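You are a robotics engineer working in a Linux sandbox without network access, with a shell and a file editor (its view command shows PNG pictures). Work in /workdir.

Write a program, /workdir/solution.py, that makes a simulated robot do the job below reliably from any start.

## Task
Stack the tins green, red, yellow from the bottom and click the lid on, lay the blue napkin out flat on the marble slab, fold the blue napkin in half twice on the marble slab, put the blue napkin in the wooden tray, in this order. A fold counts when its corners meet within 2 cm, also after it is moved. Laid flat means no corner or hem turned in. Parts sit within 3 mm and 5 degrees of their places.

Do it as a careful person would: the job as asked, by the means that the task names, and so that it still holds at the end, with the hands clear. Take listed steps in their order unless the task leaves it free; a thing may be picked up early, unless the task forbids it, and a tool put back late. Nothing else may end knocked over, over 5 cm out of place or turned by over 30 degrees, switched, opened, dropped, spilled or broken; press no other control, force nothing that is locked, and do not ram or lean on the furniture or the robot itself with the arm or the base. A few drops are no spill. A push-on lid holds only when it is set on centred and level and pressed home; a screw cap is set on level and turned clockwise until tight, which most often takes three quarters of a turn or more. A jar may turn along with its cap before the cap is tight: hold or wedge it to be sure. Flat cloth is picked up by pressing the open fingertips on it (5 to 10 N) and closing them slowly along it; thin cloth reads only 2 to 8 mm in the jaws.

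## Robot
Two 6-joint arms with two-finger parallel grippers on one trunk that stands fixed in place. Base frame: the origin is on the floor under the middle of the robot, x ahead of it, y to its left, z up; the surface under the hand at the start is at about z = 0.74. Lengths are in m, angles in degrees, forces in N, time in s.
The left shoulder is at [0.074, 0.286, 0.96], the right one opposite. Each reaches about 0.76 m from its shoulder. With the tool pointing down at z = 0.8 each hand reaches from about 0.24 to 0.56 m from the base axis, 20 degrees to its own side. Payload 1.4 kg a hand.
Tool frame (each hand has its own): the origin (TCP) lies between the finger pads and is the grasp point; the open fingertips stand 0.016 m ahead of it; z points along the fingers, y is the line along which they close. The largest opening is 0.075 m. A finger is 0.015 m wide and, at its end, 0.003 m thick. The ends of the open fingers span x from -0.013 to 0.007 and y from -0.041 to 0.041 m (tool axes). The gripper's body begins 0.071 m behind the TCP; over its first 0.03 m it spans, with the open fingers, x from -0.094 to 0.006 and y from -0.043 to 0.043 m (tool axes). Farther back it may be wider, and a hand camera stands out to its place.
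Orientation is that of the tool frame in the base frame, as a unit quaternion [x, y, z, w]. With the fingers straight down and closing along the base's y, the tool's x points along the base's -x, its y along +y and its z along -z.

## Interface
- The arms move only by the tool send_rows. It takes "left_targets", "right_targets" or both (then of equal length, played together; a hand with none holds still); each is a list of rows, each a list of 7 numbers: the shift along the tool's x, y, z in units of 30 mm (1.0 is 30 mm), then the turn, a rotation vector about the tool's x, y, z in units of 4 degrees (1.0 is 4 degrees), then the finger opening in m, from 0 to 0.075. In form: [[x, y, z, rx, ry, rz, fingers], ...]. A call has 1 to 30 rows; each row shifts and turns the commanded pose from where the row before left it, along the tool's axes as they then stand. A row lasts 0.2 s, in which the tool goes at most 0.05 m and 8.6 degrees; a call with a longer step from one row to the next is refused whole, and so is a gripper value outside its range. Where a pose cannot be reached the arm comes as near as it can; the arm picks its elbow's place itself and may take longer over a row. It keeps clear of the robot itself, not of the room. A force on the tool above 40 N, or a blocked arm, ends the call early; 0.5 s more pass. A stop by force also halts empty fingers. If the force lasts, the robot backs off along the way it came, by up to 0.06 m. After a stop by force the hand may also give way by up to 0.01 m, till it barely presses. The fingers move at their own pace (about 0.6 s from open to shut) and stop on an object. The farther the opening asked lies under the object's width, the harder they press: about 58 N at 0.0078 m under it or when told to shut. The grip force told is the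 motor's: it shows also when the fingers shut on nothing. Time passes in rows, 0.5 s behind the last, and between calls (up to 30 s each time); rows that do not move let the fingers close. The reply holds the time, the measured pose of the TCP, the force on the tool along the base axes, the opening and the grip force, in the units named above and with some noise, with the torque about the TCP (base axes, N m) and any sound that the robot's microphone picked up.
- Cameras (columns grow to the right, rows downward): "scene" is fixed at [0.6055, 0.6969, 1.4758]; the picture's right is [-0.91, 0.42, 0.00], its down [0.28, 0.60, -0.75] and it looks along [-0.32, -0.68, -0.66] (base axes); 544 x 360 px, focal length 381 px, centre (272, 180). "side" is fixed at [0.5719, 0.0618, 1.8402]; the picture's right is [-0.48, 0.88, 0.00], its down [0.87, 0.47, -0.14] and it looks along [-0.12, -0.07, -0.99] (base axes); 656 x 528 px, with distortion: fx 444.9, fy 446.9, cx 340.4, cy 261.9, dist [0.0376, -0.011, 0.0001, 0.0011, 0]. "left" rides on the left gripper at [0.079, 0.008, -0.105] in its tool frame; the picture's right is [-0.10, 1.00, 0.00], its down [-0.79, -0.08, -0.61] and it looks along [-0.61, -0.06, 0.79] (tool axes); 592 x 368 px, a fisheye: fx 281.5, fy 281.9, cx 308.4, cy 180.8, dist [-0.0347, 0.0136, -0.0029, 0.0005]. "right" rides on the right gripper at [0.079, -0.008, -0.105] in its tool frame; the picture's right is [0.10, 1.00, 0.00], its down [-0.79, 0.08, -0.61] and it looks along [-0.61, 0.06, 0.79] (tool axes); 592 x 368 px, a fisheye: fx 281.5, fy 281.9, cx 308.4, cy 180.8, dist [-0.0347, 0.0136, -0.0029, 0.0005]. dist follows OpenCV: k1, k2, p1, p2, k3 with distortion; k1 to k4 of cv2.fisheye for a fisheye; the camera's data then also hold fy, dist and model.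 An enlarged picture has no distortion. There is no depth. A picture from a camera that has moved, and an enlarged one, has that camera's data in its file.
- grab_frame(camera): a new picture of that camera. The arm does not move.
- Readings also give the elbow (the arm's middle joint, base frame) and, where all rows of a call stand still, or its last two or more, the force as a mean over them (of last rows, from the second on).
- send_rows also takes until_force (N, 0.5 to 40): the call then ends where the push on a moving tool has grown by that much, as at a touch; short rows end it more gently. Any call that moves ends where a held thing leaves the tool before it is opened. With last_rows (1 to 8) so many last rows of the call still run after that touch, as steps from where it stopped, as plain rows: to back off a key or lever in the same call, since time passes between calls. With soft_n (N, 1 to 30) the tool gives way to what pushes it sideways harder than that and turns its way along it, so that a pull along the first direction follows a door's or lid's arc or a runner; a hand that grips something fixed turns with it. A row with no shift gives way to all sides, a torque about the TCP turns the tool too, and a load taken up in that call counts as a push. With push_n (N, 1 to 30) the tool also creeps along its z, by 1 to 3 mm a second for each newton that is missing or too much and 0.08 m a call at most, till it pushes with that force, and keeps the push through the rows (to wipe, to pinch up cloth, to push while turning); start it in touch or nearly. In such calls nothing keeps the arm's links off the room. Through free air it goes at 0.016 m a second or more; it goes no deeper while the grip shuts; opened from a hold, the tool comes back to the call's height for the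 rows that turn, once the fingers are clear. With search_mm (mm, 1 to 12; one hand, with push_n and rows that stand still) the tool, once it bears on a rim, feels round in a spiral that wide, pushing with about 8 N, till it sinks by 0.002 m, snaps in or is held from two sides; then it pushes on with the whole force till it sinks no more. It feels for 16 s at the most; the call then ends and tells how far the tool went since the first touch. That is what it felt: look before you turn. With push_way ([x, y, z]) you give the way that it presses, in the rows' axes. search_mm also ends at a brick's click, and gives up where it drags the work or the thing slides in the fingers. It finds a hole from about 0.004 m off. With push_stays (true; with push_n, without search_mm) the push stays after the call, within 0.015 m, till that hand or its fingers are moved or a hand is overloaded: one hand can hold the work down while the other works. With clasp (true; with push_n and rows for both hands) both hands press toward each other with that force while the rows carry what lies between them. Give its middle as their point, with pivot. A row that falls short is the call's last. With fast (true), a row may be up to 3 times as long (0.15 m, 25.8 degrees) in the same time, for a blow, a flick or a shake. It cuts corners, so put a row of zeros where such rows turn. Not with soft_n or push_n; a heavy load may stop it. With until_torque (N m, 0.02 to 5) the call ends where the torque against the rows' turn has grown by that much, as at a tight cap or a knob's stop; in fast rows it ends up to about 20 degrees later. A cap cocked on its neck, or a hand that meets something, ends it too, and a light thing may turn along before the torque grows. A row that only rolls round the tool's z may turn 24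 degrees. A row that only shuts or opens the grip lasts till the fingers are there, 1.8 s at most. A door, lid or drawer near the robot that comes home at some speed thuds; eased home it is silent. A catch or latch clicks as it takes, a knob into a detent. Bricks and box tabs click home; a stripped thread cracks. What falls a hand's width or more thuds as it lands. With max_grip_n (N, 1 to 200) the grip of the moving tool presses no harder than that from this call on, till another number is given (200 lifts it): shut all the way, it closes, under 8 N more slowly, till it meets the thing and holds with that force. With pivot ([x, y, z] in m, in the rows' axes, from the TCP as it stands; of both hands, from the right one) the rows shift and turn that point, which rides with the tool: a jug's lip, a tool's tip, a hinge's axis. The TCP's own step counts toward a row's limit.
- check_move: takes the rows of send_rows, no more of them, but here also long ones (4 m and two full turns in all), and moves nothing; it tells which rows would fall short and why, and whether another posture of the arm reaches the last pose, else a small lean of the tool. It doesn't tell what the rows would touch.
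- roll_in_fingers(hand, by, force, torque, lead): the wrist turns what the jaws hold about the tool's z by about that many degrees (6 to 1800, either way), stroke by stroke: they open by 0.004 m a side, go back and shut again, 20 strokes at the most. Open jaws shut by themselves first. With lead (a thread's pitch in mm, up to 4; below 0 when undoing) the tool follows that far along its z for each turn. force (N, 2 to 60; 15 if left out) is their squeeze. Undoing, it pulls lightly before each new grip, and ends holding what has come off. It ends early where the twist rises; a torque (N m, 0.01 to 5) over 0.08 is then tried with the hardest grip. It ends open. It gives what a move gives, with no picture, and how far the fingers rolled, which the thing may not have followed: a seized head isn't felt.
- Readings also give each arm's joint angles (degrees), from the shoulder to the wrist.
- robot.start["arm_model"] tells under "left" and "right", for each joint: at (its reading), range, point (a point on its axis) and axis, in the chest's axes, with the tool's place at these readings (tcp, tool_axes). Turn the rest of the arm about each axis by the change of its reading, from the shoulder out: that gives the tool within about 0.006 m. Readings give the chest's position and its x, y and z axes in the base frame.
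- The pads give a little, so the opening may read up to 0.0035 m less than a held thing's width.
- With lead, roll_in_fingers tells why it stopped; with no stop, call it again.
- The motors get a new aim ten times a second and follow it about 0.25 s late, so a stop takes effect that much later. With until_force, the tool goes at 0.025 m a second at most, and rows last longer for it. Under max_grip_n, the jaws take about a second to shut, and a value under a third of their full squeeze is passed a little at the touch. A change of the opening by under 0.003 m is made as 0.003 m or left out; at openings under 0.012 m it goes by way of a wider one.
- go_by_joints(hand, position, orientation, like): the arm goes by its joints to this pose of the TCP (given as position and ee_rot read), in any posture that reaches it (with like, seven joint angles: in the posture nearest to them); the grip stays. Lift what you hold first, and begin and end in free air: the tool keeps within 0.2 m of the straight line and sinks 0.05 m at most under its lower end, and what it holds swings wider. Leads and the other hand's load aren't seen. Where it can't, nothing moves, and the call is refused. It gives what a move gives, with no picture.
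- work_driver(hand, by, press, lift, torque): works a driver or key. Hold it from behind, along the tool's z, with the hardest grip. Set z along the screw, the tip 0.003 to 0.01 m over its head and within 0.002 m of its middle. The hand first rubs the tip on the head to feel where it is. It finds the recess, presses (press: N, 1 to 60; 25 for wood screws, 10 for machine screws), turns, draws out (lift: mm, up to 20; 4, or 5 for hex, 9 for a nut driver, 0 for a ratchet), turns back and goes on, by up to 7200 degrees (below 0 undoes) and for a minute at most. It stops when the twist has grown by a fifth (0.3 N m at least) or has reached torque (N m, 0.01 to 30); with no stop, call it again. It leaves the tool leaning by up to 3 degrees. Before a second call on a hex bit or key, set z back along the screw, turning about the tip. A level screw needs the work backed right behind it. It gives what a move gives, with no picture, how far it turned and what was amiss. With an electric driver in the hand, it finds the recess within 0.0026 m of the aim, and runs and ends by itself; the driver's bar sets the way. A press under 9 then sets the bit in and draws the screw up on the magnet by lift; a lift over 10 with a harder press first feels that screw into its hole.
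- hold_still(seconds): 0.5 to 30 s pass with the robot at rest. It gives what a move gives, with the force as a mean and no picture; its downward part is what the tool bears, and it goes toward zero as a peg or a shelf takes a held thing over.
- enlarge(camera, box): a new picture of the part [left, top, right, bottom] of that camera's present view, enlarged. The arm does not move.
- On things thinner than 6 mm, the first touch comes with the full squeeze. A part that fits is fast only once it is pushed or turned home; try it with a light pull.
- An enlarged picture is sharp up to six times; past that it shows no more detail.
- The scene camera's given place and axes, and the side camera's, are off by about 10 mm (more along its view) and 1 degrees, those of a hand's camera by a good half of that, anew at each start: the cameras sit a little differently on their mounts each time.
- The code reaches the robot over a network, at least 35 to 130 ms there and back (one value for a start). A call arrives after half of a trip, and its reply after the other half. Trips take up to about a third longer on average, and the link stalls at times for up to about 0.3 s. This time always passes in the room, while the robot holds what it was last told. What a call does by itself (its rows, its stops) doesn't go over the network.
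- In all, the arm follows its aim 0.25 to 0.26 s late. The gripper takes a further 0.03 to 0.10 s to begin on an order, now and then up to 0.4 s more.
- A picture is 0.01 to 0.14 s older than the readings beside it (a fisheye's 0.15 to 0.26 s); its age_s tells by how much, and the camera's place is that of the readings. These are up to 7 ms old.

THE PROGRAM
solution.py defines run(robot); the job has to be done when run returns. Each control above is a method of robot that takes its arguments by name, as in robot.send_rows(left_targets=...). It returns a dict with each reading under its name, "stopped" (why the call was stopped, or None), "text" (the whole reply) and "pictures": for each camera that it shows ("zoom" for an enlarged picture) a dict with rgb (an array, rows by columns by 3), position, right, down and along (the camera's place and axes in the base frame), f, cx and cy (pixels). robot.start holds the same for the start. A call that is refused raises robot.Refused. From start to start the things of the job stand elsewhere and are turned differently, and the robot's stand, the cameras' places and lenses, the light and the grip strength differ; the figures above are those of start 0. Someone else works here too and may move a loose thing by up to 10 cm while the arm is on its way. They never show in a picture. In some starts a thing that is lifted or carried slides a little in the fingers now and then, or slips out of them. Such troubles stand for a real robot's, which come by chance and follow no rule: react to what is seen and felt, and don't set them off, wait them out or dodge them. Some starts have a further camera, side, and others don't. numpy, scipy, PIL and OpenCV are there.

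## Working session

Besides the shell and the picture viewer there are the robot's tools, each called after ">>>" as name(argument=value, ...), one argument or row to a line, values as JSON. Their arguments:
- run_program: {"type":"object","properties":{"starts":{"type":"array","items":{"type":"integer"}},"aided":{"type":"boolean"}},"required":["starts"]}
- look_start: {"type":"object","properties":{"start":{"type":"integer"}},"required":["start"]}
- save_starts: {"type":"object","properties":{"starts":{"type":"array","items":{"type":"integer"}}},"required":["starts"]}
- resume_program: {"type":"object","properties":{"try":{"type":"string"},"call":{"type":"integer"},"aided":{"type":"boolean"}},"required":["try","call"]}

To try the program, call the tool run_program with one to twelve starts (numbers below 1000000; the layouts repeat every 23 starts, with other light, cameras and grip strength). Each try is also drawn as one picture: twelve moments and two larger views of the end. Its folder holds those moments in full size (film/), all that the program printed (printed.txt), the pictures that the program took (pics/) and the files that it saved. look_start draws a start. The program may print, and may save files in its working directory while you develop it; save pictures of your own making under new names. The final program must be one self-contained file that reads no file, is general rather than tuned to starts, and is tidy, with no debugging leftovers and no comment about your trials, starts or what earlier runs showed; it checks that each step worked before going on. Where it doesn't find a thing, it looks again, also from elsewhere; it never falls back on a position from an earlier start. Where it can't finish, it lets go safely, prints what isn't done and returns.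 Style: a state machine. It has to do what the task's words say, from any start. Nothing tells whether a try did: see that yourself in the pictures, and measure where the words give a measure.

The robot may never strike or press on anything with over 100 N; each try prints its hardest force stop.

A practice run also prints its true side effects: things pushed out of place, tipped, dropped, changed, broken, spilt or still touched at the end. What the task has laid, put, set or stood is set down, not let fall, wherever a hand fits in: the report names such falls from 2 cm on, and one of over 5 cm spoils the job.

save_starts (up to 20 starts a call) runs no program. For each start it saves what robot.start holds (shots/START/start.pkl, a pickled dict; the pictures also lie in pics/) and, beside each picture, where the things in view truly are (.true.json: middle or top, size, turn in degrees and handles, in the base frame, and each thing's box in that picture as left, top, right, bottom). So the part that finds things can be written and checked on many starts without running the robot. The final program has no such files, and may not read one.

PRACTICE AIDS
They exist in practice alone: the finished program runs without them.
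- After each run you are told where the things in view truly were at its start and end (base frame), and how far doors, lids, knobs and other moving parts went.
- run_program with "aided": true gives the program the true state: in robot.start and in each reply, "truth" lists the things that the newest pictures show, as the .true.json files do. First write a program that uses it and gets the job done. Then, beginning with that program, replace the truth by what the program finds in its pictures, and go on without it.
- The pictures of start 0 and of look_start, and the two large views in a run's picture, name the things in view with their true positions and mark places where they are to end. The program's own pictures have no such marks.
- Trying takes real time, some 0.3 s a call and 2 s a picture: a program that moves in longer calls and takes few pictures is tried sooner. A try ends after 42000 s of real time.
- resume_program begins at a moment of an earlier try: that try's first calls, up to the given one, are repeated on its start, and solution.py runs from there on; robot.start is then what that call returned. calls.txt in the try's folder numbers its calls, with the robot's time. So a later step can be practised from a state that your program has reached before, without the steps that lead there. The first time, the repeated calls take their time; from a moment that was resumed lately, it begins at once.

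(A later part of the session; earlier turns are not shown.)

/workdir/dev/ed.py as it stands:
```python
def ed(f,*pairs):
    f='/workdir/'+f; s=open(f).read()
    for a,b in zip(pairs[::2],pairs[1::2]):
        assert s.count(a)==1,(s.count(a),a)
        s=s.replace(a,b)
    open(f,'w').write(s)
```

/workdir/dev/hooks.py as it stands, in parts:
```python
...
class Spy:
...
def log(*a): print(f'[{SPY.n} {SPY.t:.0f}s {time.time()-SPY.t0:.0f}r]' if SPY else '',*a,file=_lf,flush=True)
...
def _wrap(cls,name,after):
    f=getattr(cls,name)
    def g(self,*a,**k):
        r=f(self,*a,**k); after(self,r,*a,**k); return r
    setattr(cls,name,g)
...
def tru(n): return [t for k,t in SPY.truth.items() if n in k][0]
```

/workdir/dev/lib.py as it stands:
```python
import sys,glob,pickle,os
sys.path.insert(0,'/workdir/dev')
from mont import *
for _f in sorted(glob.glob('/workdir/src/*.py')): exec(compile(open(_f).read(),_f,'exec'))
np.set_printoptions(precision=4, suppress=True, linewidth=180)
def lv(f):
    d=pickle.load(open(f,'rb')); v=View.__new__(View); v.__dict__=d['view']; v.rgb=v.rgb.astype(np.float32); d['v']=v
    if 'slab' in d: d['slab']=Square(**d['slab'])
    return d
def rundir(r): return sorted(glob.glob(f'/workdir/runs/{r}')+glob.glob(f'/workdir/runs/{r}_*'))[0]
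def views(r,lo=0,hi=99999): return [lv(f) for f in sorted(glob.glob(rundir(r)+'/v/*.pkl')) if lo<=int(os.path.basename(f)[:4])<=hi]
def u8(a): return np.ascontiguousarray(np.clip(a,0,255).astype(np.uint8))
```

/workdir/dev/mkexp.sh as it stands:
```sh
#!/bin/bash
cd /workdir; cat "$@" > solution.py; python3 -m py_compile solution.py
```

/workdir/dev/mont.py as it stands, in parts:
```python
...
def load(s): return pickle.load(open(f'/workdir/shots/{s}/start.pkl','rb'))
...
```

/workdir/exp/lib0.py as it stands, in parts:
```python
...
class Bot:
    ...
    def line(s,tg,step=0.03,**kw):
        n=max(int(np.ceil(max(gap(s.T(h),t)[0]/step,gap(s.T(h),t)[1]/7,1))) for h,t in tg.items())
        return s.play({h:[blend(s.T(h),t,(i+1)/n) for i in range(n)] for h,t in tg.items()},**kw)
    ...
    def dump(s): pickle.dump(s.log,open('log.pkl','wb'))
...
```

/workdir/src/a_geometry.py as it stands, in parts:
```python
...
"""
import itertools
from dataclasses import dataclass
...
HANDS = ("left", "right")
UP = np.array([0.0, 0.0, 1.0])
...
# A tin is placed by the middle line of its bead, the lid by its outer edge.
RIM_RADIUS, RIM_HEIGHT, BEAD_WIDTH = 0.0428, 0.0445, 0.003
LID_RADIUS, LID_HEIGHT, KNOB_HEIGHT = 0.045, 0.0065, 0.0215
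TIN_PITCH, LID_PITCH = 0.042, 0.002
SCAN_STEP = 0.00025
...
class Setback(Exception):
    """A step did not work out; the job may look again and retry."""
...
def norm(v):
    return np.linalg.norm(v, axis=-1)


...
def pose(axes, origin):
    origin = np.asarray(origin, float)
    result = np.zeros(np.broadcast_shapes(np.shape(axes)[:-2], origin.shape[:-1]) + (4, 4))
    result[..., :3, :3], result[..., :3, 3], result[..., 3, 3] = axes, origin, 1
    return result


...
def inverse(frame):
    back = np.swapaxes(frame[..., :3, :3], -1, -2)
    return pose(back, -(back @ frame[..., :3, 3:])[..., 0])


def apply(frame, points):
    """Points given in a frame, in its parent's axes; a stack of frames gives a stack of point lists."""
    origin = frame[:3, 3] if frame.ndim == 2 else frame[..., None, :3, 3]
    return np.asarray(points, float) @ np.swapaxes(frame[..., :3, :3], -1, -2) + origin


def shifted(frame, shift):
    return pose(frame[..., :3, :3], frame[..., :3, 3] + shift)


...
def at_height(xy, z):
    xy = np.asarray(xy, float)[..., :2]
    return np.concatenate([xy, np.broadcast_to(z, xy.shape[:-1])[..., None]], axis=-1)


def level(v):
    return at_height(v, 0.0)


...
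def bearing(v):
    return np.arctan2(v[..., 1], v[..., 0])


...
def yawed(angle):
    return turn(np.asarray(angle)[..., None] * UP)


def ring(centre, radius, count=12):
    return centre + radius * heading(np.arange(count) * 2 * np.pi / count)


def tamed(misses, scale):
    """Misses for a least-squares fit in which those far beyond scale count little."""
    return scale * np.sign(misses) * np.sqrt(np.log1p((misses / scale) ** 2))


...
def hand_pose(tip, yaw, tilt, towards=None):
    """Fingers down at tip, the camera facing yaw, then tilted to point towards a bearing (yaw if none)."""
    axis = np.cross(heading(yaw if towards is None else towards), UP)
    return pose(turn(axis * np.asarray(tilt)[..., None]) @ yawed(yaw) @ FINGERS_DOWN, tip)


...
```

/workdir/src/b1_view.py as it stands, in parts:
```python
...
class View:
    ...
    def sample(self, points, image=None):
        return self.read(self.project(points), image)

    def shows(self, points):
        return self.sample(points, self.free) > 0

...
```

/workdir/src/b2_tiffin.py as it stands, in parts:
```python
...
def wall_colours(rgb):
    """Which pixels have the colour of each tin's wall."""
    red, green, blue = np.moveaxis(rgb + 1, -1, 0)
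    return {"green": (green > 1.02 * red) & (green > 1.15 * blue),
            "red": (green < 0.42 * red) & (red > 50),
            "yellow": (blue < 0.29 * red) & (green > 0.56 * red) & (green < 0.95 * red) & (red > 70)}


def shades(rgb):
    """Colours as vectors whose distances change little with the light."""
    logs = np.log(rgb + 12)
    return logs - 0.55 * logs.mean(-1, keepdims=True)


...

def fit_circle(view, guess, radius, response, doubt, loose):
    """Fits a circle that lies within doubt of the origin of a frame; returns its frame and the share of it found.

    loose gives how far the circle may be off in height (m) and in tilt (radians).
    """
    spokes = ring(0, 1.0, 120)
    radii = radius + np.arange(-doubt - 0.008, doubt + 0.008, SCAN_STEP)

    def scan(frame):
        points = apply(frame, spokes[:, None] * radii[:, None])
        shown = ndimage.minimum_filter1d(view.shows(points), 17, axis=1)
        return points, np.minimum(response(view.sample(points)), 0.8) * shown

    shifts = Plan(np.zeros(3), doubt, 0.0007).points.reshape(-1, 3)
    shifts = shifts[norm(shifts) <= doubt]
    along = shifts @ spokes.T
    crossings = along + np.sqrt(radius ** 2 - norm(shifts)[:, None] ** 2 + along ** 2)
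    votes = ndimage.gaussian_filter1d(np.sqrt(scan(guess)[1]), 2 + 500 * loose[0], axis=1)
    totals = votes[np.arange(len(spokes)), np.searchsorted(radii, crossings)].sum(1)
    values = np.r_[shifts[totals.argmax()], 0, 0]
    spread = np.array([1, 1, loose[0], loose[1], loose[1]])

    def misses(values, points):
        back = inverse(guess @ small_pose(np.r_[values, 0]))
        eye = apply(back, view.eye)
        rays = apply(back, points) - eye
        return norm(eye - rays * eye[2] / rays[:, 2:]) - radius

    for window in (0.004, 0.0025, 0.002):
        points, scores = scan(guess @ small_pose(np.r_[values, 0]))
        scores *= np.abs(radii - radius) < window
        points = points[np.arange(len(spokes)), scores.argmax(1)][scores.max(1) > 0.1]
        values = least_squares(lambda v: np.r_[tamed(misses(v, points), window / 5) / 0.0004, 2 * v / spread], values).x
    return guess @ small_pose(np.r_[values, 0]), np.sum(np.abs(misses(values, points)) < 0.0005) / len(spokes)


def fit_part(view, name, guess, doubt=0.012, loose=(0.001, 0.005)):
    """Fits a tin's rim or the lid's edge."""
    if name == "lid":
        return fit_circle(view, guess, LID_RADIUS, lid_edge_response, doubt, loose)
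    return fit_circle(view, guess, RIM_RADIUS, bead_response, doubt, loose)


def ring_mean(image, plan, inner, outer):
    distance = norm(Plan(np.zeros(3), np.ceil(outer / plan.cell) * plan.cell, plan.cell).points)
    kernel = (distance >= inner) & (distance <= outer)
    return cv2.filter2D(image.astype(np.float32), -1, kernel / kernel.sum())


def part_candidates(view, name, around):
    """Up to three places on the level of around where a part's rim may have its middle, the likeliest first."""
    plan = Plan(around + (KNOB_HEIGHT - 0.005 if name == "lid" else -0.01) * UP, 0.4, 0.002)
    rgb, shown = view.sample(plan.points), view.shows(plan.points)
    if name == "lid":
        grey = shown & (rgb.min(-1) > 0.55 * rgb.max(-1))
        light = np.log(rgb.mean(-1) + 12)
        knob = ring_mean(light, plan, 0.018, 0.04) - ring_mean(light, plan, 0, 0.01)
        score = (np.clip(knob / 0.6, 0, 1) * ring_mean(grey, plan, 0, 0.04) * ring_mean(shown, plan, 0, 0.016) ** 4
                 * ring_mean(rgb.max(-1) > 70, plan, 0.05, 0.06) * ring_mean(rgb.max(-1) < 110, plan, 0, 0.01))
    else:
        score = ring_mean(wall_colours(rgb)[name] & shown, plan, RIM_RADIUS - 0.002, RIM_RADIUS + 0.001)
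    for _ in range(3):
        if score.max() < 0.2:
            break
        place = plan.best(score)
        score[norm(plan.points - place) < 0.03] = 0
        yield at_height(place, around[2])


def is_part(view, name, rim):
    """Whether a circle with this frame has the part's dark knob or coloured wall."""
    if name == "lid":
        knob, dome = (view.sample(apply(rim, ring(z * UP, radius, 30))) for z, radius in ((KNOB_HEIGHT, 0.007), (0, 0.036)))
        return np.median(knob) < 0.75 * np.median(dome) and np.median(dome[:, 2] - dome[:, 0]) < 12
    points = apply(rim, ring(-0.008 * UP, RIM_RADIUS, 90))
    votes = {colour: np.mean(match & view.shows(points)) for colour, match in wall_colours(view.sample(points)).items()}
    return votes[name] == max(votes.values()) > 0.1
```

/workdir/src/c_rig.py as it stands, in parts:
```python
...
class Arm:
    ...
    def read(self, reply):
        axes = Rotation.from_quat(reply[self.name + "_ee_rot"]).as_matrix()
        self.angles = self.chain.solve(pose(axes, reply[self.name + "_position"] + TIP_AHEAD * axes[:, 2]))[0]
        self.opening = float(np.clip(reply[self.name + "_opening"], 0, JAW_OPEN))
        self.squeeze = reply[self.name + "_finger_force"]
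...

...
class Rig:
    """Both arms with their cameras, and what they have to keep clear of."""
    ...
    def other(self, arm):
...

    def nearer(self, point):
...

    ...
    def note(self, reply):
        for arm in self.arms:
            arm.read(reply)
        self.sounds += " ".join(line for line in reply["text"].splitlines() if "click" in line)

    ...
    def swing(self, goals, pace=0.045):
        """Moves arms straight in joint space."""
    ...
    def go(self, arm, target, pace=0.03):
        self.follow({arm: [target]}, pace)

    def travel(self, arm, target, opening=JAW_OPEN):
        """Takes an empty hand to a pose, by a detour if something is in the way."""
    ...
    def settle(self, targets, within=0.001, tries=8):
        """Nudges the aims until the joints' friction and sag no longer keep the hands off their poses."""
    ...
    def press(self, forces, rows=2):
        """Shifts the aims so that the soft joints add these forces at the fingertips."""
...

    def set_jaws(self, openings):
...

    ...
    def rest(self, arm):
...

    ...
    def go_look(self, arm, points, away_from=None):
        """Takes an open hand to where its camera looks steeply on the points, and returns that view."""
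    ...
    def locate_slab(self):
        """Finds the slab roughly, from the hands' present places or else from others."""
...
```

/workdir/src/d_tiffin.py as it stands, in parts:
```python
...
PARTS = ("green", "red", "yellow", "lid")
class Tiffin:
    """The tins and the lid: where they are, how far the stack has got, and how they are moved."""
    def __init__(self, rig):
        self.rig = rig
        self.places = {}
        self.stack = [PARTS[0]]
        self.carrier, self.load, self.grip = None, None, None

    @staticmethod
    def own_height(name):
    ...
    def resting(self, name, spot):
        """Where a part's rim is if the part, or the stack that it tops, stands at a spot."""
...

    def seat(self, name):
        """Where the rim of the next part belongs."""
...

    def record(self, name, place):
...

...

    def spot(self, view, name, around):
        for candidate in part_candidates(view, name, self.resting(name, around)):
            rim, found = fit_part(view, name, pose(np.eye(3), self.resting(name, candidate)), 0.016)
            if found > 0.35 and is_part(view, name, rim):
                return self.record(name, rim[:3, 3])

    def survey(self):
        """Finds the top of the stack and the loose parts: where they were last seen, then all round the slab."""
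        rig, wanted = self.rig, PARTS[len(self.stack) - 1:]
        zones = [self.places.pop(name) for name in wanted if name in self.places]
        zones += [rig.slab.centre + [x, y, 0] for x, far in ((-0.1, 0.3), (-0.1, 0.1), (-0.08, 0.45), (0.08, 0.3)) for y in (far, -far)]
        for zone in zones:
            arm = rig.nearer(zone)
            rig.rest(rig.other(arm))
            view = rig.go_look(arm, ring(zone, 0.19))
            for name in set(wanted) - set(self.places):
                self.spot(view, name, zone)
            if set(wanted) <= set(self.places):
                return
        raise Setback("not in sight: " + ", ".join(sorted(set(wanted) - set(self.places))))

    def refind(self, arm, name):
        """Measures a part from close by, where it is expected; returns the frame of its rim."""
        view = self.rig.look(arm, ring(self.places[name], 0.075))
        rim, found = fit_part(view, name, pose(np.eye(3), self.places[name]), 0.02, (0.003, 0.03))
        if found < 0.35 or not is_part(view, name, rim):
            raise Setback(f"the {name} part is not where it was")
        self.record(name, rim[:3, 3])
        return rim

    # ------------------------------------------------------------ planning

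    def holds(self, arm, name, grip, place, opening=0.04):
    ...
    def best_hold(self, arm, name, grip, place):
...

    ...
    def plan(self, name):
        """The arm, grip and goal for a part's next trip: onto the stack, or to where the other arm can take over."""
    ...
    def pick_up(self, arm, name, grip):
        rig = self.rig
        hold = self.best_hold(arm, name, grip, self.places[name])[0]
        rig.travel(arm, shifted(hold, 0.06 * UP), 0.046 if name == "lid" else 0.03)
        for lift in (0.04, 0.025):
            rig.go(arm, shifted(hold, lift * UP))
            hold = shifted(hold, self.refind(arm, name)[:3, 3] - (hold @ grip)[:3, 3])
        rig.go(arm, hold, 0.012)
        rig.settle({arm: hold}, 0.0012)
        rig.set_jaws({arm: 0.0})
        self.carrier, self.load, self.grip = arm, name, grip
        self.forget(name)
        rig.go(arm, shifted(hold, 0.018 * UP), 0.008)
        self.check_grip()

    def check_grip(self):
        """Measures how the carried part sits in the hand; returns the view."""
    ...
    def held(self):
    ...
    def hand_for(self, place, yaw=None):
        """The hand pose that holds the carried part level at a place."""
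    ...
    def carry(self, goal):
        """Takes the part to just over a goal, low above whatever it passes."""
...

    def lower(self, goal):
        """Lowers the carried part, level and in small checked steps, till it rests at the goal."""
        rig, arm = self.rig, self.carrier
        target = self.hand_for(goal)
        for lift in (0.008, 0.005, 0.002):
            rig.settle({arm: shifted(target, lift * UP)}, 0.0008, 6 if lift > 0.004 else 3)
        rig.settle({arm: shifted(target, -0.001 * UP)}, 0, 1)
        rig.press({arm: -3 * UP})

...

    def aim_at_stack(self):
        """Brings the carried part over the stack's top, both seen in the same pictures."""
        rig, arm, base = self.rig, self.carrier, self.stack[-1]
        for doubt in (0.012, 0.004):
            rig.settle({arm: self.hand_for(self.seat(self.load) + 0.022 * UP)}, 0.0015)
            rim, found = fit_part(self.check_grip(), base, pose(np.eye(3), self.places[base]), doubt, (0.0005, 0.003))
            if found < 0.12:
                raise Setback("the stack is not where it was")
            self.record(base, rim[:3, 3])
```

View /workdir/view/v.png

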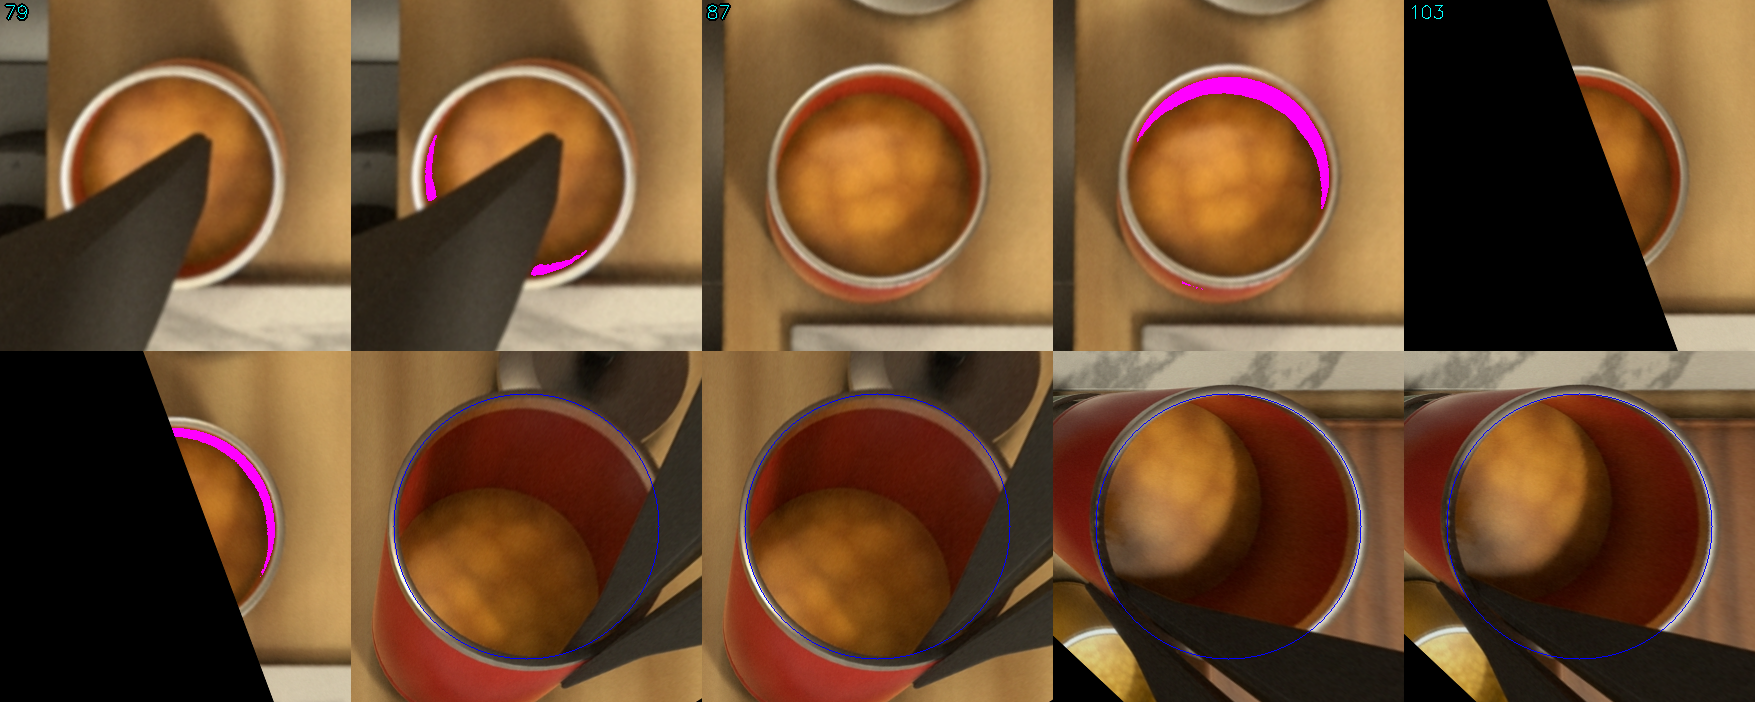

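```bash
cd /workdir && python3 - <<'EOF'
import sys,re; sys.path.insert(0,'/workdir/dev')
from ed import ed
s=open('src/b2_tiffin.py').read()
i=s.index('def shades'); j=s.index('def fit_circle')
s=s[:i]+'''def edge_strength(rgb):
    """How sharply the colour changes along scans; changes of hue count more than those of light."""
    logs = np.log(rgb + 12)
    return 5 * norm(ndimage.gaussian_filter1d(logs - 0.6 * logs.mean(-1, keepdims=True), 1.5, axis=1, order=1))


def greyness(rgb):
    return np.clip(2.5 - np.ptp(np.log(rgb + 12), axis=-1) / 0.35, 0, 1) * ~wall_colours(rgb)["green"]


def bead_response(rgb):
    """How well each place on outward scans fits the middle of a tin's steel bead."""
    half = round(BEAD_RADIUS / SCAN_STEP)
    edges = np.sqrt(edge_strength(rgb))
    both = (np.roll(edges, half, 1) + np.roll(edges, -half, 1)) / 2
    return (both * ndimage.uniform_filter1d(greyness(rgb), 2 * half - 3, axis=1)) ** 2


def lid_edge_response(rgb):
    """How well each place on outward scans fits the edge of the grey lid."""
    return edge_strength(rgb) * np.roll(greyness(rgb), 5, 1)


'''+s[j:]
open('src/b2_tiffin.py','w').write(s)
ed('src/b2_tiffin.py',
'''    radii = radius + np.arange(-doubt - 0.008, doubt + 0.008, SCAN_STEP)

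    def scan(frame):
        points = apply(frame, spokes[:, None] * radii[:, None])
''','''    offsets = np.arange(-doubt - 0.008, doubt + 0.008, SCAN_STEP)
    eye = apply(inverse(guess), view.eye)
    slant = np.hypot(1, (spokes @ eye - radius) / eye[2])

    def scan(frame):
        points = apply(frame, spokes[:, None] * (radius + slant[:, None] * offsets)[..., None])
''',
'np.searchsorted(radii, crossings)','np.searchsorted(offsets, (crossings - radius) / slant)',
'np.abs(radii - radius) < window','np.abs(offsets) < window',
'np.minimum(response(view.sample(points)), 0.8) * shown','np.tanh(response(view.sample(points))) * shown',
'scores.max(1) > 0.1]','scores.max(1) > 0.07]',
'''        eye = apply(back, view.eye)
        rays = apply(back, points) - eye
        return norm(eye - rays * eye[2] / rays[:, 2:]) - radius''','''        origin = apply(back, view.eye)
        rays = apply(back, points) - origin
        return norm(origin - rays * origin[2] / rays[:, 2:]) - radius''',
'score = ring_mean(wall_colours(rgb)[name] & shown, plan, RIM_RADIUS - 0.002, RIM_RADIUS + 0.001)','score = 3 * ring_mean(wall_colours(rgb)[name] & shown, plan, RIM_RADIUS - 0.005, RIM_RADIUS + 0.002)',
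'''        knob, dome = (view.sample(apply(rim, ring(z * UP, radius, 30))) for z, radius in ((KNOB_HEIGHT, 0.007), (0, 0.036)))
        return np.median(knob) < 0.75''','''        knob, dome = (view.sample(apply(rim, ring(z * UP, radius, 30))) for z, radius in ((0.013, 0.009), (0, 0.036)))
        return np.percentile(knob, 40) < 0.7''')
ed('src/a_geometry.py','RIM_RADIUS, RIM_HEIGHT, BEAD_WIDTH = 0.0428, 0.0445, 0.003','RIM_RADIUS, RIM_HEIGHT, BEAD_RADIUS = 0.0428, 0.0445, 0.00175','TIN_PITCH, LID_PITCH = 0.042','TIN_PITCH, LID_PITCH = 0.04')
EOF
cat > dev/t_tins.py <<'EOF'
import sys,time; sys.path.insert(0,'/workdir/dev')
from lib import *
E={}
for s in (0,4,11,13,16,20):
    for d in views(f'013_start{s}',73,106):
        v=d['v']
        for n in ('green','red','yellow','lid'):
            c=at_height([t for k,t in d['truth'].items() if n in k][0]['centre'],d['slab'].centre[2]-.01+(LID_HEIGHT if n=='lid' else RIM_HEIGHT))
            sl=d['slab']; c=at_height(sl.centre+yawed(sl.yaw)@(c-d['truth']['marble slab']['top']),c[2])
            vis=v.shows(ring(c,.043,30)).mean(); got=None
            for p in part_candidates(v,n,at_height(v.eye,c[2])+[.1,0,0]):
                F,q=fit_part(v,n,pose(np.eye(3),p),.016)
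                if q>.35 and is_part(v,n,F): got=F; break
            if got is None:
                if vis>.85: print('missed',s,d['n'],n)
            elif norm(F[:3,3]-c)>.008: print('false',s,d['n'],n,q,F[:3,3]-c)
            elif norm(v.eye-c)<.235 and vis>.75:
                G,q2=fit_part(v,n,F,.004,(.01,.1)); E.setdefault(n,[]).append(np.r_[q2,(G[:3,3]-c)*1e3,np.degrees(G[:2,2])])
for n,e in E.items(): print(n,len(e),np.mean(e,0).round(1),np.std(e,0).round(1))
for n,nm in ((96,'red'),(100,'red'),(106,'red'),(123,'red'),(142,'yellow'),(146,'yellow'),(168,'yellow')):
    d=views('014_start7',n,n)[0]; v=d['v']; F=pose(np.eye(3),apply(d['hand'],np.array([-3,-42.8,-14])/1e3))
    F,q=fit_part(v,nm,F,.012,(.004,.12)); print(n,(apply(inverse(d['hand']),F[:3,3])*1e3).round(1),round(q,2),np.degrees((inverse(d['hand'])@F)[:2,2]).round(1))
EOF
python3 dev/t_tins.py
```

```text
missed 0 75 yellow
missed 4 76 green
missed 20 99 lid
green 6 [ 0.8 -0.2 -0.4  0.5  0.2 -0. ] [0.  0.7 0.4 0.9 0.3 0.4]
yellow 6 [ 0.8 -0.5 -1.5  2.5  0.  -0.4] [0.1 0.9 0.9 2.3 0.9 0.7]
red 6 [ 0.8 -0.7 -1.3  1.1  0.3  0.3] [0.  1.  0.4 1.2 0.4 0.4]
lid 6 [ 0.9 -0.4 -1.   1.2  0.5  0.2] [0.  1.2 0.7 1.4 0.4 0.4]
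96 [ -5.7 -42.  -14. ] 0.57 [-10.5   1.1]
100 [ -6.4 -42.3 -14.1] 0.66 [-8.8  1.3]
106 [ -6.1 -42.  -14.5] 0.58 [-9.   0.9]
123 [ -8.1 -44.2 -11.7] 0.48 [-9.1  4.1]
142 [ -8.4 -43.  -16.1] 0.57 [-9.9  2.4]
146 [ -8.6 -42.9 -16.8] 0.62 [-8.5  1.9]
168 [ -8.4 -42.6 -17.3] 0.63 [-8.7  2.3]
```

```bash
cd /workdir && cat > /tmp/t.py <<'EOF'
import sys,time; sys.path.insert(0,'/workdir/dev')
from lib import *
for r in ('014_start7','014_start1'):
  S=pickle.load(open(f'runs/{r}/sends.pkl','rb'))
  for h in HANDS:
    L=[x for x in S if x[0]==h]; A=np.degrees([x[1][-1] for x in L]); Q=np.degrees([x[2] for x in L]); o=(A-Q)[1:]; dq=np.diff(Q,axis=0)
    print(r,h,len(L)); print(' +',[f'{np.median(o[dq[:,j]>.3,j]):.2f}±{o[dq[:,j]>.3,j].std():.2f}' for j in range(6)]); print(' -',[f'{np.median(o[dq[:,j]<-.3,j]):.2f}±{o[dq[:,j]<-.3,j].std():.2f}' for j in range(6)])
    if r[-1]=='7' and h=='left':
        k=[i for i in range(len(o)) if np.abs(dq[i]).max()<3][6:22]
        for i in k: print(i,'dA',np.diff(A,axis=0)[i].round(2),'dq',dq[i].round(2),'o',o[i].round(2))
EOF
python3 /tmp/t.py
```

```text
014_start7 left 119
 + ['0.13±0.25', '0.09±1.30', '-0.07±0.81', '0.24±0.31', '0.08±0.28', '0.09±0.28']
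 - ['-0.07±0.24', '-0.38±0.53', '-0.32±0.47', '-0.15±0.30', '-0.12±0.24', '-0.14±0.16']
24 dA [ 0.11 -0.16 -1.15  1.03 -0.26  0.15] dq [ 0.19  0.13 -1.51  1.44 -0.06  0.31] o [ 0.02 -0.13 -0.37 -0.11 -0.44  0.07]
25 dA [ 0.56 -1.12  1.72 -1.72 -0.44  0.62] dq [ 0.65 -0.23  1.08 -1.4  -0.3   0.56] o [-0.08 -1.02  0.27 -0.43 -0.58  0.14]
26 dA [-0.13 -0.88  1.62 -1.72 -0.14  0.03] dq [-0.28 -1.17  1.96 -1.89 -0.41  0.02] o [ 0.08 -0.73 -0.07 -0.26 -0.31  0.15]
27 dA [ 0.16  0.29 -0.34 -0.44  0.27  0.01] dq [ 0.25  0.16 -0.15 -0.3   0.14  0.08] o [-0.01 -0.6  -0.26 -0.39 -0.18  0.08]
28 dA [-0.09  0.13 -0.19 -0.13  0.13 -0.07] dq [ 0.1  -0.01 -0.04 -0.37  0.33 -0.01] o [-0.2  -0.47 -0.42 -0.16 -0.38  0.02]
29 dA [-0.09  1.72  1.16 -1.72 -0.17 -0.06] dq [-0.07  1.3   0.92 -1.81 -0.06  0.06] o [-0.22 -0.05 -0.17 -0.07 -0.48 -0.1 ]
30 dA [-0.13  0.33  0.37 -1.01 -0.16 -0.11] dq [-0.33  0.46  0.29 -0.81 -0.2  -0.2 ] o [-0.03 -0.18 -0.09 -0.26 -0.44 -0.01]
31 dA [ 0.19 -0.13  0.08 -0.19  0.04  0.09] dq [ 0.25 -0.    0.19 -0.24  0.14  0.12] o [-0.08 -0.3  -0.2  -0.22 -0.54 -0.05]
32 dA [-0.05 -0.12 -0.11  0.04 -0.1  -0.04] dq [ 0.01 -0.02  0.06 -0.15 -0.06 -0.1 ] o [-0.14 -0.4  -0.37 -0.03 -0.58  0.01]
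33 dA [-0.06 -0.1  -0.17  0.19 -0.04  0.06] dq [-0.08 -0.01 -0.02  0.03 -0.    0.03] o [-0.12 -0.49 -0.53  0.13 -0.62  0.04]
34 dA [ 0.02 -0.09 -0.16  0.16 -0.04  0.03] dq [ 0.07 -0.02 -0.07  0.09  0.   -0.03] o [-0.18 -0.56 -0.61  0.2  -0.66  0.1 ]
35 dA [-0.06  0.26  0.21 -0.55 -0.04  0.06] dq [ 0.   -0.01 -0.1  -0.03  0.05 -0.01] o [-0.24 -0.29 -0.29 -0.32 -0.76  0.17]
36 dA [-0.06  0.27  0.32 -0.52 -0.1   0.07] dq [-0.14 -0.01  0.2  -0.28 -0.06  0.08] o [-0.17 -0.01 -0.17 -0.55 -0.8   0.15]
37 dA [ 0.08  0.28  0.12 -0.23 -0.04 -0.02] dq [-0.04  0.13  0.05 -0.04 -0.06 -0.03] o [-0.06  0.14 -0.11 -0.75 -0.77  0.16]
38 dA [ 0.11  0.15  0.06 -0.2   0.02  0.01] dq [ 0.21  0.32  0.01 -0.24  0.07 -0.02] o [-0.15 -0.04 -0.06 -0.71 -0.82  0.19]
39 dA [-0.09 -0.18  0.05  0.04 -0.05  0.03] dq [-0.12  0.05 -0.06  0.16 -0.07 -0.  ] o [-0.13 -0.27  0.06 -0.83 -0.8   0.22]
014_start7 right 15
 + ['0.17±0.19', '0.25±0.31', '0.15±0.22', '0.38±0.35', '0.32±0.12', '0.17±0.23']
 - ['-0.07±0.12', '-0.15±0.23', '-0.16±0.54', '-0.05±0.45', '-0.14±0.11', '-0.18±0.16']
014_start1 left 20
 + ['0.01±0.37', '0.29±0.27', '0.26±0.54', '0.12±0.39', '0.16±0.20', '0.14±0.30']
 - ['-0.24±0.32', '-0.25±0.35', '-0.05±0.32', '-0.30±0.34', '-0.30±0.21', '-0.24±0.31']
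014_start1 right 20
 + ['0.09±0.43', '0.13±0.20', '0.22±0.26', '0.05±0.31', '0.22±0.32', '0.06±0.40']
 - ['-0.08±0.24', '-0.09±0.22', '-0.18±0.27', '-0.28±0.23', '-0.26±0.14', '-0.13±0.29']
```

```bash
cd /workdir && python3 - <<'EOF'
import sys,re; sys.path.insert(0,'/workdir/dev')
from ed import ed
s=open('src/d_tiffin.py').read()
i=s.index('    def spot(self'); j=s.index('    def refind')
s=s[:i]+'''    def spot(self, view, name, around):
        """Looks for a part in a view and records where it is."""
        guesses = [self.resting(name, place) for place in part_candidates(view, name, self.resting(name, around))]
        if name == self.next and self.stack[-1] in self.places:
            guesses.insert(0, self.seat(name))
        fits = [fit_part(view, name, pose(np.eye(3), guess), 0.016, (0.002, 0.02)) for guess in guesses]
        fits = [(rim, found) for rim, found in fits if found > 0.4 and is_part(view, name, rim)]
        if fits:
            self.record(name, max(fits, key=lambda fit: fit[1])[0][:3, 3])
        return bool(fits)

    def survey(self):
        """Finds the top of the stack and the loose parts: where they were last seen, then all round the slab."""
        rig, missing = self.rig, list(PARTS[len(self.stack) - 1:])
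        zones = [(name, self.places[name]) for name in missing if name in self.places]
        zones += [(None, rig.slab.centre + [x, y, 0]) for x, far in ((-0.1, 0.3), (-0.05, 0.15), (-0.1, 0.42), (0.03, 0.33))
                  for y in (far, -far)]
        for sought, zone in zones:
            if missing and sought in missing + [None]:
                arm = rig.nearer(zone)
                rig.rest(rig.other(arm))
                view = rig.go_look(arm, disc(zone, 0.19))
                missing = [name for name in missing if not self.spot(view, name, zone)]
                if self.next not in missing and self.stack[-1] in missing and self.is_on_stack(self.next):
                    missing.remove(self.stack[-1])
        if missing:
            raise Setback("not in sight: " + ", ".join(missing))

    def is_on_stack(self, name):
        return self.stack[-1] in self.places and norm(self.places[name] - self.seat(name)) < 0.025

'''+s[j:]
i=s.index('    def lower(self')
s=s[:i]+'''    def aim_at_stack(self):
        """Brings the carried part over the stack's top, both seen in the same pictures."""
        rig, arm, base = self.rig, self.carrier, self.stack[-1]
        for doubt in (0.015, 0.005):
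            rig.settle({arm: self.hand_for(self.seat(self.load) + 0.022 * UP)}, 0.0015)
            rim, found = fit_part(self.check_grip(), base, pose(np.eye(3), self.places[base]), doubt, (0.001, 0.003))
            if found < 0.16:
                raise Setback("the stack is not where it was")
            self.record(base, rim[:3, 3])

    def lower(self, goal):
        """Lowers the carried part, level and in small checked steps, till it rests at the goal."""
        rig, arm, yaw = self.rig, self.carrier, bearing(self.held[:3, 0])
        rig.settle({arm: self.hand_for(goal + 0.011 * UP, yaw)}, 0.001, 3)
        self.check_grip()
        for lift, tries in ((0.009, 5), (0.006, 3), (0.003, 2), (-0.002, 1)):
            rig.settle({arm: self.hand_for(goal + lift * UP, yaw)}, 0.0008, tries)

    def press_home(self):
        """Presses the part onto the stack: a tin lightly, the lid till it snaps in."""
        rig, arm = self.rig, self.carrier
        relaxed = arm.aim
        rig.press({arm: -4 * UP})
        for _ in range(10):
            if self.load == "lid" and not self.has_snapped() and norm(arm.force) < 33:
                rig.press({arm: -4 * UP})
        rig.swing({arm: relaxed}, 0.015)

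    def has_snapped(self):
        return "snap" in self.rig.sounds or "click" in self.rig.sounds

    def let_go(self):
        rig, arm = self.rig, self.carrier
        self.carrier = None
        rig.set_jaws({arm: arm.opening + 0.024})
        rig.go(arm, shifted(arm.pose, 0.04 * UP), 0.012)

    def put_back(self):
        """Sets a part that is still in the hand down where it came from."""
        if self.carrier is None:
            return
        try:
            if self.carrier.opening > 0.0015:
                if norm(level(self.held[:3, 3] - self.origin)) > 0.02:
                    self.carry(self.origin)
                self.rig.go(self.carrier, self.hand_for(self.origin), 0.008)
        finally:
            self.record(self.load, self.held[:3, 3])
            self.let_go()

    def move_next(self):
        """Takes the next part one trip further; returns whether that seated it on the stack."""
        name = self.next
        arm, grip, goal = self.plan(name)
        onto_stack = np.allclose(goal, self.seat(name))
        if onto_stack and not self.is_on_stack(name):
            self.check_stack(arm)
        self.pick_up(arm, name, grip)
        self.carry(self.seat(name) if onto_stack else goal)
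        if onto_stack:
            self.aim_at_stack()
            goal, self.rig.sounds = self.seat(name), ""
        self.lower(goal)
        if onto_stack:
            self.press_home()
        self.record(name, goal)
        if name == "lid" and onto_stack and self.has_snapped():
            self.stack.append(name)
        self.let_go()
        rim = self.refind(arm, name)
        if name != "lid" and onto_stack and norm(rim[:2, 2]) < 0.04 and rim[2, 3] < goal[2] + 0.0045:
            self.stack.append(name)

    def check_stack(self, arm):
        """Measures the stack's top from close by."""
        base = self.stack[-1]
        grip = inverse(hand_pose(0.04 * UP, 0.0, 0.2))
        self.rig.travel(arm, self.best_hold(arm, base, grip, self.places[base])[0])
        self.refind(arm, base)
'''
open('src/d_tiffin.py','w').write(s)
ed('src/d_tiffin.py',
'''        self.carrier, self.load, self.grip = None, None, None

''','''        self.carrier, self.load, self.grip, self.origin = None, None, None, None

    @property
    def next(self):
        return (*PARTS, None)[len(self.stack)]

''',
'"""Takes the next part one trip further; returns whether that seated it on the stack."""','"""Takes the next part one trip further, and counts it to the stack if it is then seated there."""',
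'self.carrier, self.load, self.grip = arm, name, grip','self.carrier, self.load, self.grip, self.origin = arm, name, grip, self.places[name]',
'0.02, (0.003, 0.03))','0.02, (0.004, 0.06))')
ed('src/a_geometry.py','def tamed(','''def disc(centre, radius):
    return np.concatenate([ring(centre, radius), ring(centre, 0.6 * radius, 8), ring(centre, 0.25 * radius, 4)])


def tamed(''')
ed('src/c_rig.py','if "click" in line','if line.startswith("heard")')
EOF
cat > src/f_job.py <<'EOF'


# ---------------------------------------------------------------- the job

class Job:
    """The state machine: each state is a method that returns the name of the next one."""

    def __init__(self, robot):
        self.rig = Rig(robot)
        self.tiffin = Tiffin(self.rig)
        self.state = "calibrate"
        self.visits = collections.Counter()

    def calibrate(self):
        self.rig.locate_slab()
        self.rig.calibrate()
        return "find_parts"

    def find_parts(self):
        if self.tiffin.next is None:
            return "find_napkin"
        self.tiffin.survey()
        return "move_part"

    def move_part(self):
        self.tiffin.move_next()
        return "move_part" if self.tiffin.next else "find_napkin"

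    def find_napkin(self):
        for arm in self.rig.arms:
            self.rig.rest(arm)
        return "done"

    def make_safe(self):
        self.tiffin.put_back()

    def step(self):
        try:
            self.state = getattr(self, self.state)()
        except (Setback, self.rig.robot.Refused) as setback:
            self.note(setback)
            self.state = {"calibrate": "calibrate", "find_napkin": "done"}.get(self.state, "find_parts")
            with contextlib.suppress(Setback, self.rig.robot.Refused):
                self.make_safe()

    def note(self, setback):
        pass

    def run(self):
        while self.state != "done" and self.visits[self.state] < (12 if self.state == "move_part" else 5):
            self.visits[self.state] += 1
            self.step()


def run(robot):
    Job(robot).run()
EOF
sed -i 's/^import itertools/import collections\nimport contextlib\nimport itertools/' src/a_geometry.py
cat > dev/jobhooks.py <<'EOF'
def rel(a,b):
    try: return ((np.array(tru(a)['centre'])-tru(b)['centre'])*1e3).round(1),tru(a)['tilt']
    except Exception: return ''
def _cg(t,v): h=t.held; log('  grip',t.load,(t.grip[:3,3]*1e3).round(1),'tilt',np.degrees(h[:2,2]).round(1),'open',t.carrier.opening)
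_wrap(Tiffin,'check_grip',_cg)
_wrap(Tiffin,'plan',lambda t,r,n:log('PLAN',n,r[0].name,r[2]))
_wrap(Tiffin,'aim_at_stack',lambda t,r:log('  aimed',rel(t.load,t.stack[-1]),((t.held[:3,3]-t.places[t.stack[-1]])*1e3).round(1)))
_wrap(Tiffin,'refind',lambda t,r,a,n:log('  refind',n,r[:3,3],np.degrees(r[:2,2]).round(1)))
Job.note=lambda j,e:log('SETBACK',j.state,repr(e),[f.name for f in traceback.extract_tb(e.__traceback__) if f.name!='g'][1:])
def checkpoint(job):
    r=job.rig.robot; job.rig.robot=None; os.makedirs('ck',exist_ok=True)
    class P(pickle.Pickler):
        def persistent_id(s,o): return o.__name__ if isinstance(o,type) and globals().get(o.__name__) is o and o.__module__==Job.__module__ else None
    with open(f'ck/{SPY.n:04d}.pkl','wb') as f: P(f).dump((job,SPY.truth))
    job.rig.robot=r
def restore(robot,run,n):
    global SPY
    class U(pickle.Unpickler):
        def persistent_load(s,name): return globals()[name]
    job,truth=U(open(f'/workdir/runs/{run}/ck/{n:04d}.pkl','rb')).load()
    SPY=job.rig.robot=Spy(robot,n); SPY.truth={**truth,**SPY.truth}
    return job
_wrap(Job,'step',lambda j,r:(log('STATE ->',j.state),checkpoint(j)))
RESUME=None
def main(job): job.run()
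def run(robot):
    global SPY
    if RESUME: job=restore(robot,*RESUME)
    else: SPY=Spy(robot); job=Job(SPY)
    try: main(job)
    except Exception: log(traceback.format_exc())
    log('END')
EOF
dev/mkexp.sh src/*.py dev/hooks.py dev/jobhooks.py
```

```text
(no output)
```

>>> run_program(
  starts=[1,4,7,11,17,20],
  aided=true,
)

```text
start 1: the program ran to its end; ended at 453 s after 409 calls; force stops 0; side effects: none; picture: runs/015_start1/film.png
truly, at the start (base frame, m): green tiffin tin middle [0.3, 0.24, 0.763], turned -172.0 degrees; red tiffin tin middle [0.258, -0.249, 0.763], turned -91.0 degrees; yellow tiffin tin middle [0.304, 0.374, 0.763], turned -49.0 degrees; tiffin lid middle [0.275, -0.375, 0.754], turned -51.0 degrees; blue napkin middle [0.548, -0.281, 0.763], its own corners [[0.548, -0.266, 0.741], [0.613, -0.341, 0.743], [0.574, -0.261, 0.79], [0.461, -0.209, 0.741]], 17% lying open; marble slab top [0.41, -0.01, 0.75], turned -90.0 degrees; lunch tray top [0.501, 0.319, 0.745], turned -91.0 degrees; wooden tray middle [0.501, 0.319, 0.751], turned -91.0 degrees
truly, at the end (base frame, m): green tiffin tin middle [0.305, 0.238, 0.763], turned -172.0 degrees; red tiffin tin middle [0.304, 0.238, 0.803], turned -49.0 degrees; yellow tiffin tin middle [0.305, 0.237, 0.843], turned -65.0 degrees; tiffin lid middle [0.305, 0.237, 0.874], turned 79.0 degrees; blue napkin middle [0.548, -0.281, 0.763], its own corners [[0.548, -0.266, 0.741], [0.613, -0.341, 0.743], [0.574, -0.261, 0.79], [0.461, -0.209, 0.741]], 17% lying open; marble slab top [0.41, -0.01, 0.75], turned -90.0 degrees; lunch tray top [0.501, 0.319, 0.745], turned -91.0 degrees; wooden tray middle [0.501, 0.319, 0.751], turned -91.0 degrees

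start 4: the program ran to its end; ended at 322 s after 251 calls; force stops 0; side effects: none; picture: runs/015_start4/film.png
truly, at the start (base frame, m): green tiffin tin middle [0.297, 0.412, 0.763], turned 11.0 degrees; red tiffin tin middle [0.221, -0.09, 0.763], turned -88.0 degrees; yellow tiffin tin middle [0.266, 0.525, 0.763], turned 1.0 degrees; tiffin lid middle [0.248, -0.215, 0.754], turned 120.0 degrees; blue napkin middle [0.47, -0.148, 0.764], its own corners [[0.456, -0.116, 0.741], [0.556, -0.129, 0.741], [0.475, -0.092, 0.743], [0.381, -0.144, 0.748]], 15% lying open; marble slab top [0.36, 0.14, 0.75], turned -90.0 degrees; lunch tray top [0.509, 0.459, 0.745], turned -96.0 degrees; wooden tray middle [0.509, 0.459, 0.751], turned -96.0 degrees
truly, at the end (base frame, m): green tiffin tin middle [0.296, 0.412, 0.763], turned 11.0 degrees; red tiffin tin middle [0.296, 0.413, 0.803], turned 4.0 degrees; yellow tiffin tin middle [0.296, 0.412, 0.843], turned -41.0 degrees; tiffin lid middle [0.296, 0.412, 0.874], turned -146.0 degrees; blue napkin middle [0.47, -0.148, 0.764], its own corners [[0.456, -0.116, 0.741], [0.556, -0.129, 0.741], [0.475, -0.092, 0.743], [0.381, -0.144, 0.748]], 15% lying open; marble slab top [0.36, 0.14, 0.75], turned -90.0 degrees; lunch tray top [0.509, 0.459, 0.745], turned -96.0 degrees; wooden tray middle [0.509, 0.459, 0.751], turned -96.0 degrees

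start 7: the program ran to its end; ended at 335 s after 299 calls; force stops 0; side effects: none; picture: runs/015_start7/film.png
truly, at the start (base frame, m): green tiffin tin middle [0.336, 0.523, 0.763], turned 39.0 degrees; red tiffin tin middle [0.386, 0.044, 0.763], turned -122.0 degrees; yellow tiffin tin middle [0.346, 0.654, 0.763], turned -77.0 degrees; tiffin lid middle [0.442, -0.085, 0.754], turned 172.0 degrees; blue napkin middle [0.638, 0.003, 0.763], its own corners [[0.634, 0.024, 0.741], [0.712, -0.054, 0.741], [0.673, 0.046, 0.741], [0.528, 0.056, 0.742]], 17% lying open; marble slab top [0.46, 0.29, 0.75], turned -90.0 degrees; lunch tray top [0.53, 0.602, 0.745], turned -90.0 degrees; wooden tray middle [0.53, 0.602, 0.751], turned -90.0 degrees
truly, at the end (base frame, m): green tiffin tin middle [0.336, 0.523, 0.763], turned 39.0 degrees; red tiffin tin middle [0.336, 0.523, 0.803], turned -47.0 degrees; yellow tiffin tin middle [0.335, 0.522, 0.843], turned -89.0 degrees; tiffin lid middle [0.335, 0.522, 0.874], turned -104.0 degrees; blue napkin middle [0.638, 0.003, 0.763], its own corners [[0.634, 0.024, 0.741], [0.712, -0.054, 0.741], [0.673, 0.046, 0.741], [0.528, 0.056, 0.742]], 17% lying open; marble slab top [0.46, 0.29, 0.75], turned -90.0 degrees; lunch tray top [0.53, 0.602, 0.745], turned -90.0 degrees; wooden tray middle [0.53, 0.602, 0.751], turned -90.0 degrees

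start 11: the program ran to its end; ended at 282 s after 242 calls; force stops 0; side effects: none; picture: runs/015_start11/film.png
truly, at the start (base frame, m): green tiffin tin middle [0.204, 0.473, 0.763], turned -143.0 degrees; red tiffin tin middle [0.229, 0.002, 0.763], turned -90.0 degrees; yellow tiffin tin middle [0.226, 0.633, 0.763], turned -52.0 degrees; tiffin lid middle [0.257, -0.121, 0.754], turned 158.0 degrees; blue napkin middle [0.496, -0.026, 0.765], its own corners [[0.506, 0.001, 0.741], [0.571, -0.073, 0.741], [0.549, 0.01, 0.747], [0.41, -0.006, 0.741]], 17% lying open; marble slab top [0.36, 0.24, 0.75], turned -90.0 degrees; lunch tray top [0.44, 0.571, 0.745], turned -89.0 degrees; wooden tray middle [0.44, 0.571, 0.751], turned -89.0 degrees
truly, at the end (base frame, m): green tiffin tin middle [0.204, 0.473, 0.763], turned -143.0 degrees; red tiffin tin middle [0.204, 0.472, 0.803], turned -7.0 degrees; yellow tiffin tin middle [0.204, 0.473, 0.843], turned -47.0 degrees; tiffin lid middle [0.204, 0.473, 0.874], turned -33.0 degrees; blue napkin middle [0.496, -0.026, 0.765], its own corners [[0.506, 0.001, 0.741], [0.571, -0.073, 0.741], [0.549, 0.01, 0.747], [0.41, -0.006, 0.741]], 17% lying open; marble slab top [0.36, 0.24, 0.75], turned -90.0 degrees; lunch tray top [0.44, 0.571, 0.745], turned -89.0 degrees; wooden tray middle [0.44, 0.571, 0.751], turned -89.0 degrees

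start 17: the program ran to its end; ended at 643 s after 612 calls; force stops 0; side effects: none; picture: runs/015_start17/film.png
truly, at the start (base frame, m): green tiffin tin middle [0.399, 0.152, 0.763], turned -108.0 degrees; red tiffin tin middle [0.382, -0.341, 0.763], turned -87.0 degrees; yellow tiffin tin middle [0.355, 0.289, 0.763], turned -124.0 degrees; tiffin lid middle [0.452, -0.467, 0.754], turned 94.0 degrees; blue napkin middle [0.628, -0.393, 0.762], its own corners [[0.625, -0.359, 0.741], [0.715, -0.406, 0.741], [0.668, -0.347, 0.76], [0.572, -0.343, 0.741]], 15% lying open; marble slab top [0.51, -0.11, 0.75], turned -90.0 degrees; lunch tray top [0.606, 0.217, 0.745], turned -86.0 degrees; wooden tray middle [0.606, 0.217, 0.751], turned -86.0 degrees
truly, at the end (base frame, m): green tiffin tin middle [0.397, 0.147, 0.763], turned -106.0 degrees; red tiffin tin middle [0.396, 0.148, 0.806], turned -16.0 degrees; yellow tiffin tin middle [0.399, 0.148, 0.849], turned -132.0 degrees; tiffin lid middle [0.452, -0.467, 0.754], turned 94.0 degrees; blue napkin middle [0.628, -0.393, 0.762], its own corners [[0.625, -0.359, 0.741], [0.715, -0.406, 0.741], [0.668, -0.347, 0.76], [0.572, -0.343, 0.741]], 15% lying open; marble slab top [0.51, -0.11, 0.75], turned -90.0 degrees; lunch tray top [0.606, 0.217, 0.745], turned -86.0 degrees; wooden tray middle [0.606, 0.217, 0.751], turned -86.0 degrees

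start 20: the program ran to its end; ended at 457 s after 421 calls; force stops 0; side effects: none; picture: runs/015_start20/film.png
truly, at the start (base frame, m): green tiffin tin middle [0.391, 0.264, 0.763], turned -160.0 degrees; red tiffin tin middle [0.431, -0.243, 0.763], turned 177.0 degrees; yellow tiffin tin middle [0.388, 0.417, 0.763], turned 16.0 degrees; tiffin lid middle [0.453, -0.358, 0.754], turned 98.0 degrees; blue napkin middle [0.627, -0.312, 0.761], its own corners [[0.616, -0.297, 0.741], [0.724, -0.296, 0.741], [0.639, -0.253, 0.741], [0.496, -0.283, 0.744]], 19% lying open; marble slab top [0.51, -0.01, 0.75], turned -90.0 degrees; lunch tray top [0.577, 0.303, 0.745], turned -88.0 degrees; wooden tray middle [0.577, 0.303, 0.751], turned -88.0 degrees
truly, at the end (base frame, m): green tiffin tin middle [0.392, 0.259, 0.763], turned -162.0 degrees; red tiffin tin middle [0.392, 0.259, 0.803], turned -115.0 degrees; yellow tiffin tin middle [0.391, 0.259, 0.843], turned -15.0 degrees; tiffin lid middle [0.391, 0.259, 0.874], turned -177.0 degrees; blue napkin middle [0.627, -0.312, 0.761], its own corners [[0.616, -0.297, 0.741], [0.724, -0.296, 0.741], [0.639, -0.253, 0.741], [0.496, -0.283, 0.744]], 19% lying open; marble slab top [0.51, -0.01, 0.75], turned -90.0 degrees; lunch tray top [0.577, 0.303, 0.745], turned -88.0 degrees
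```

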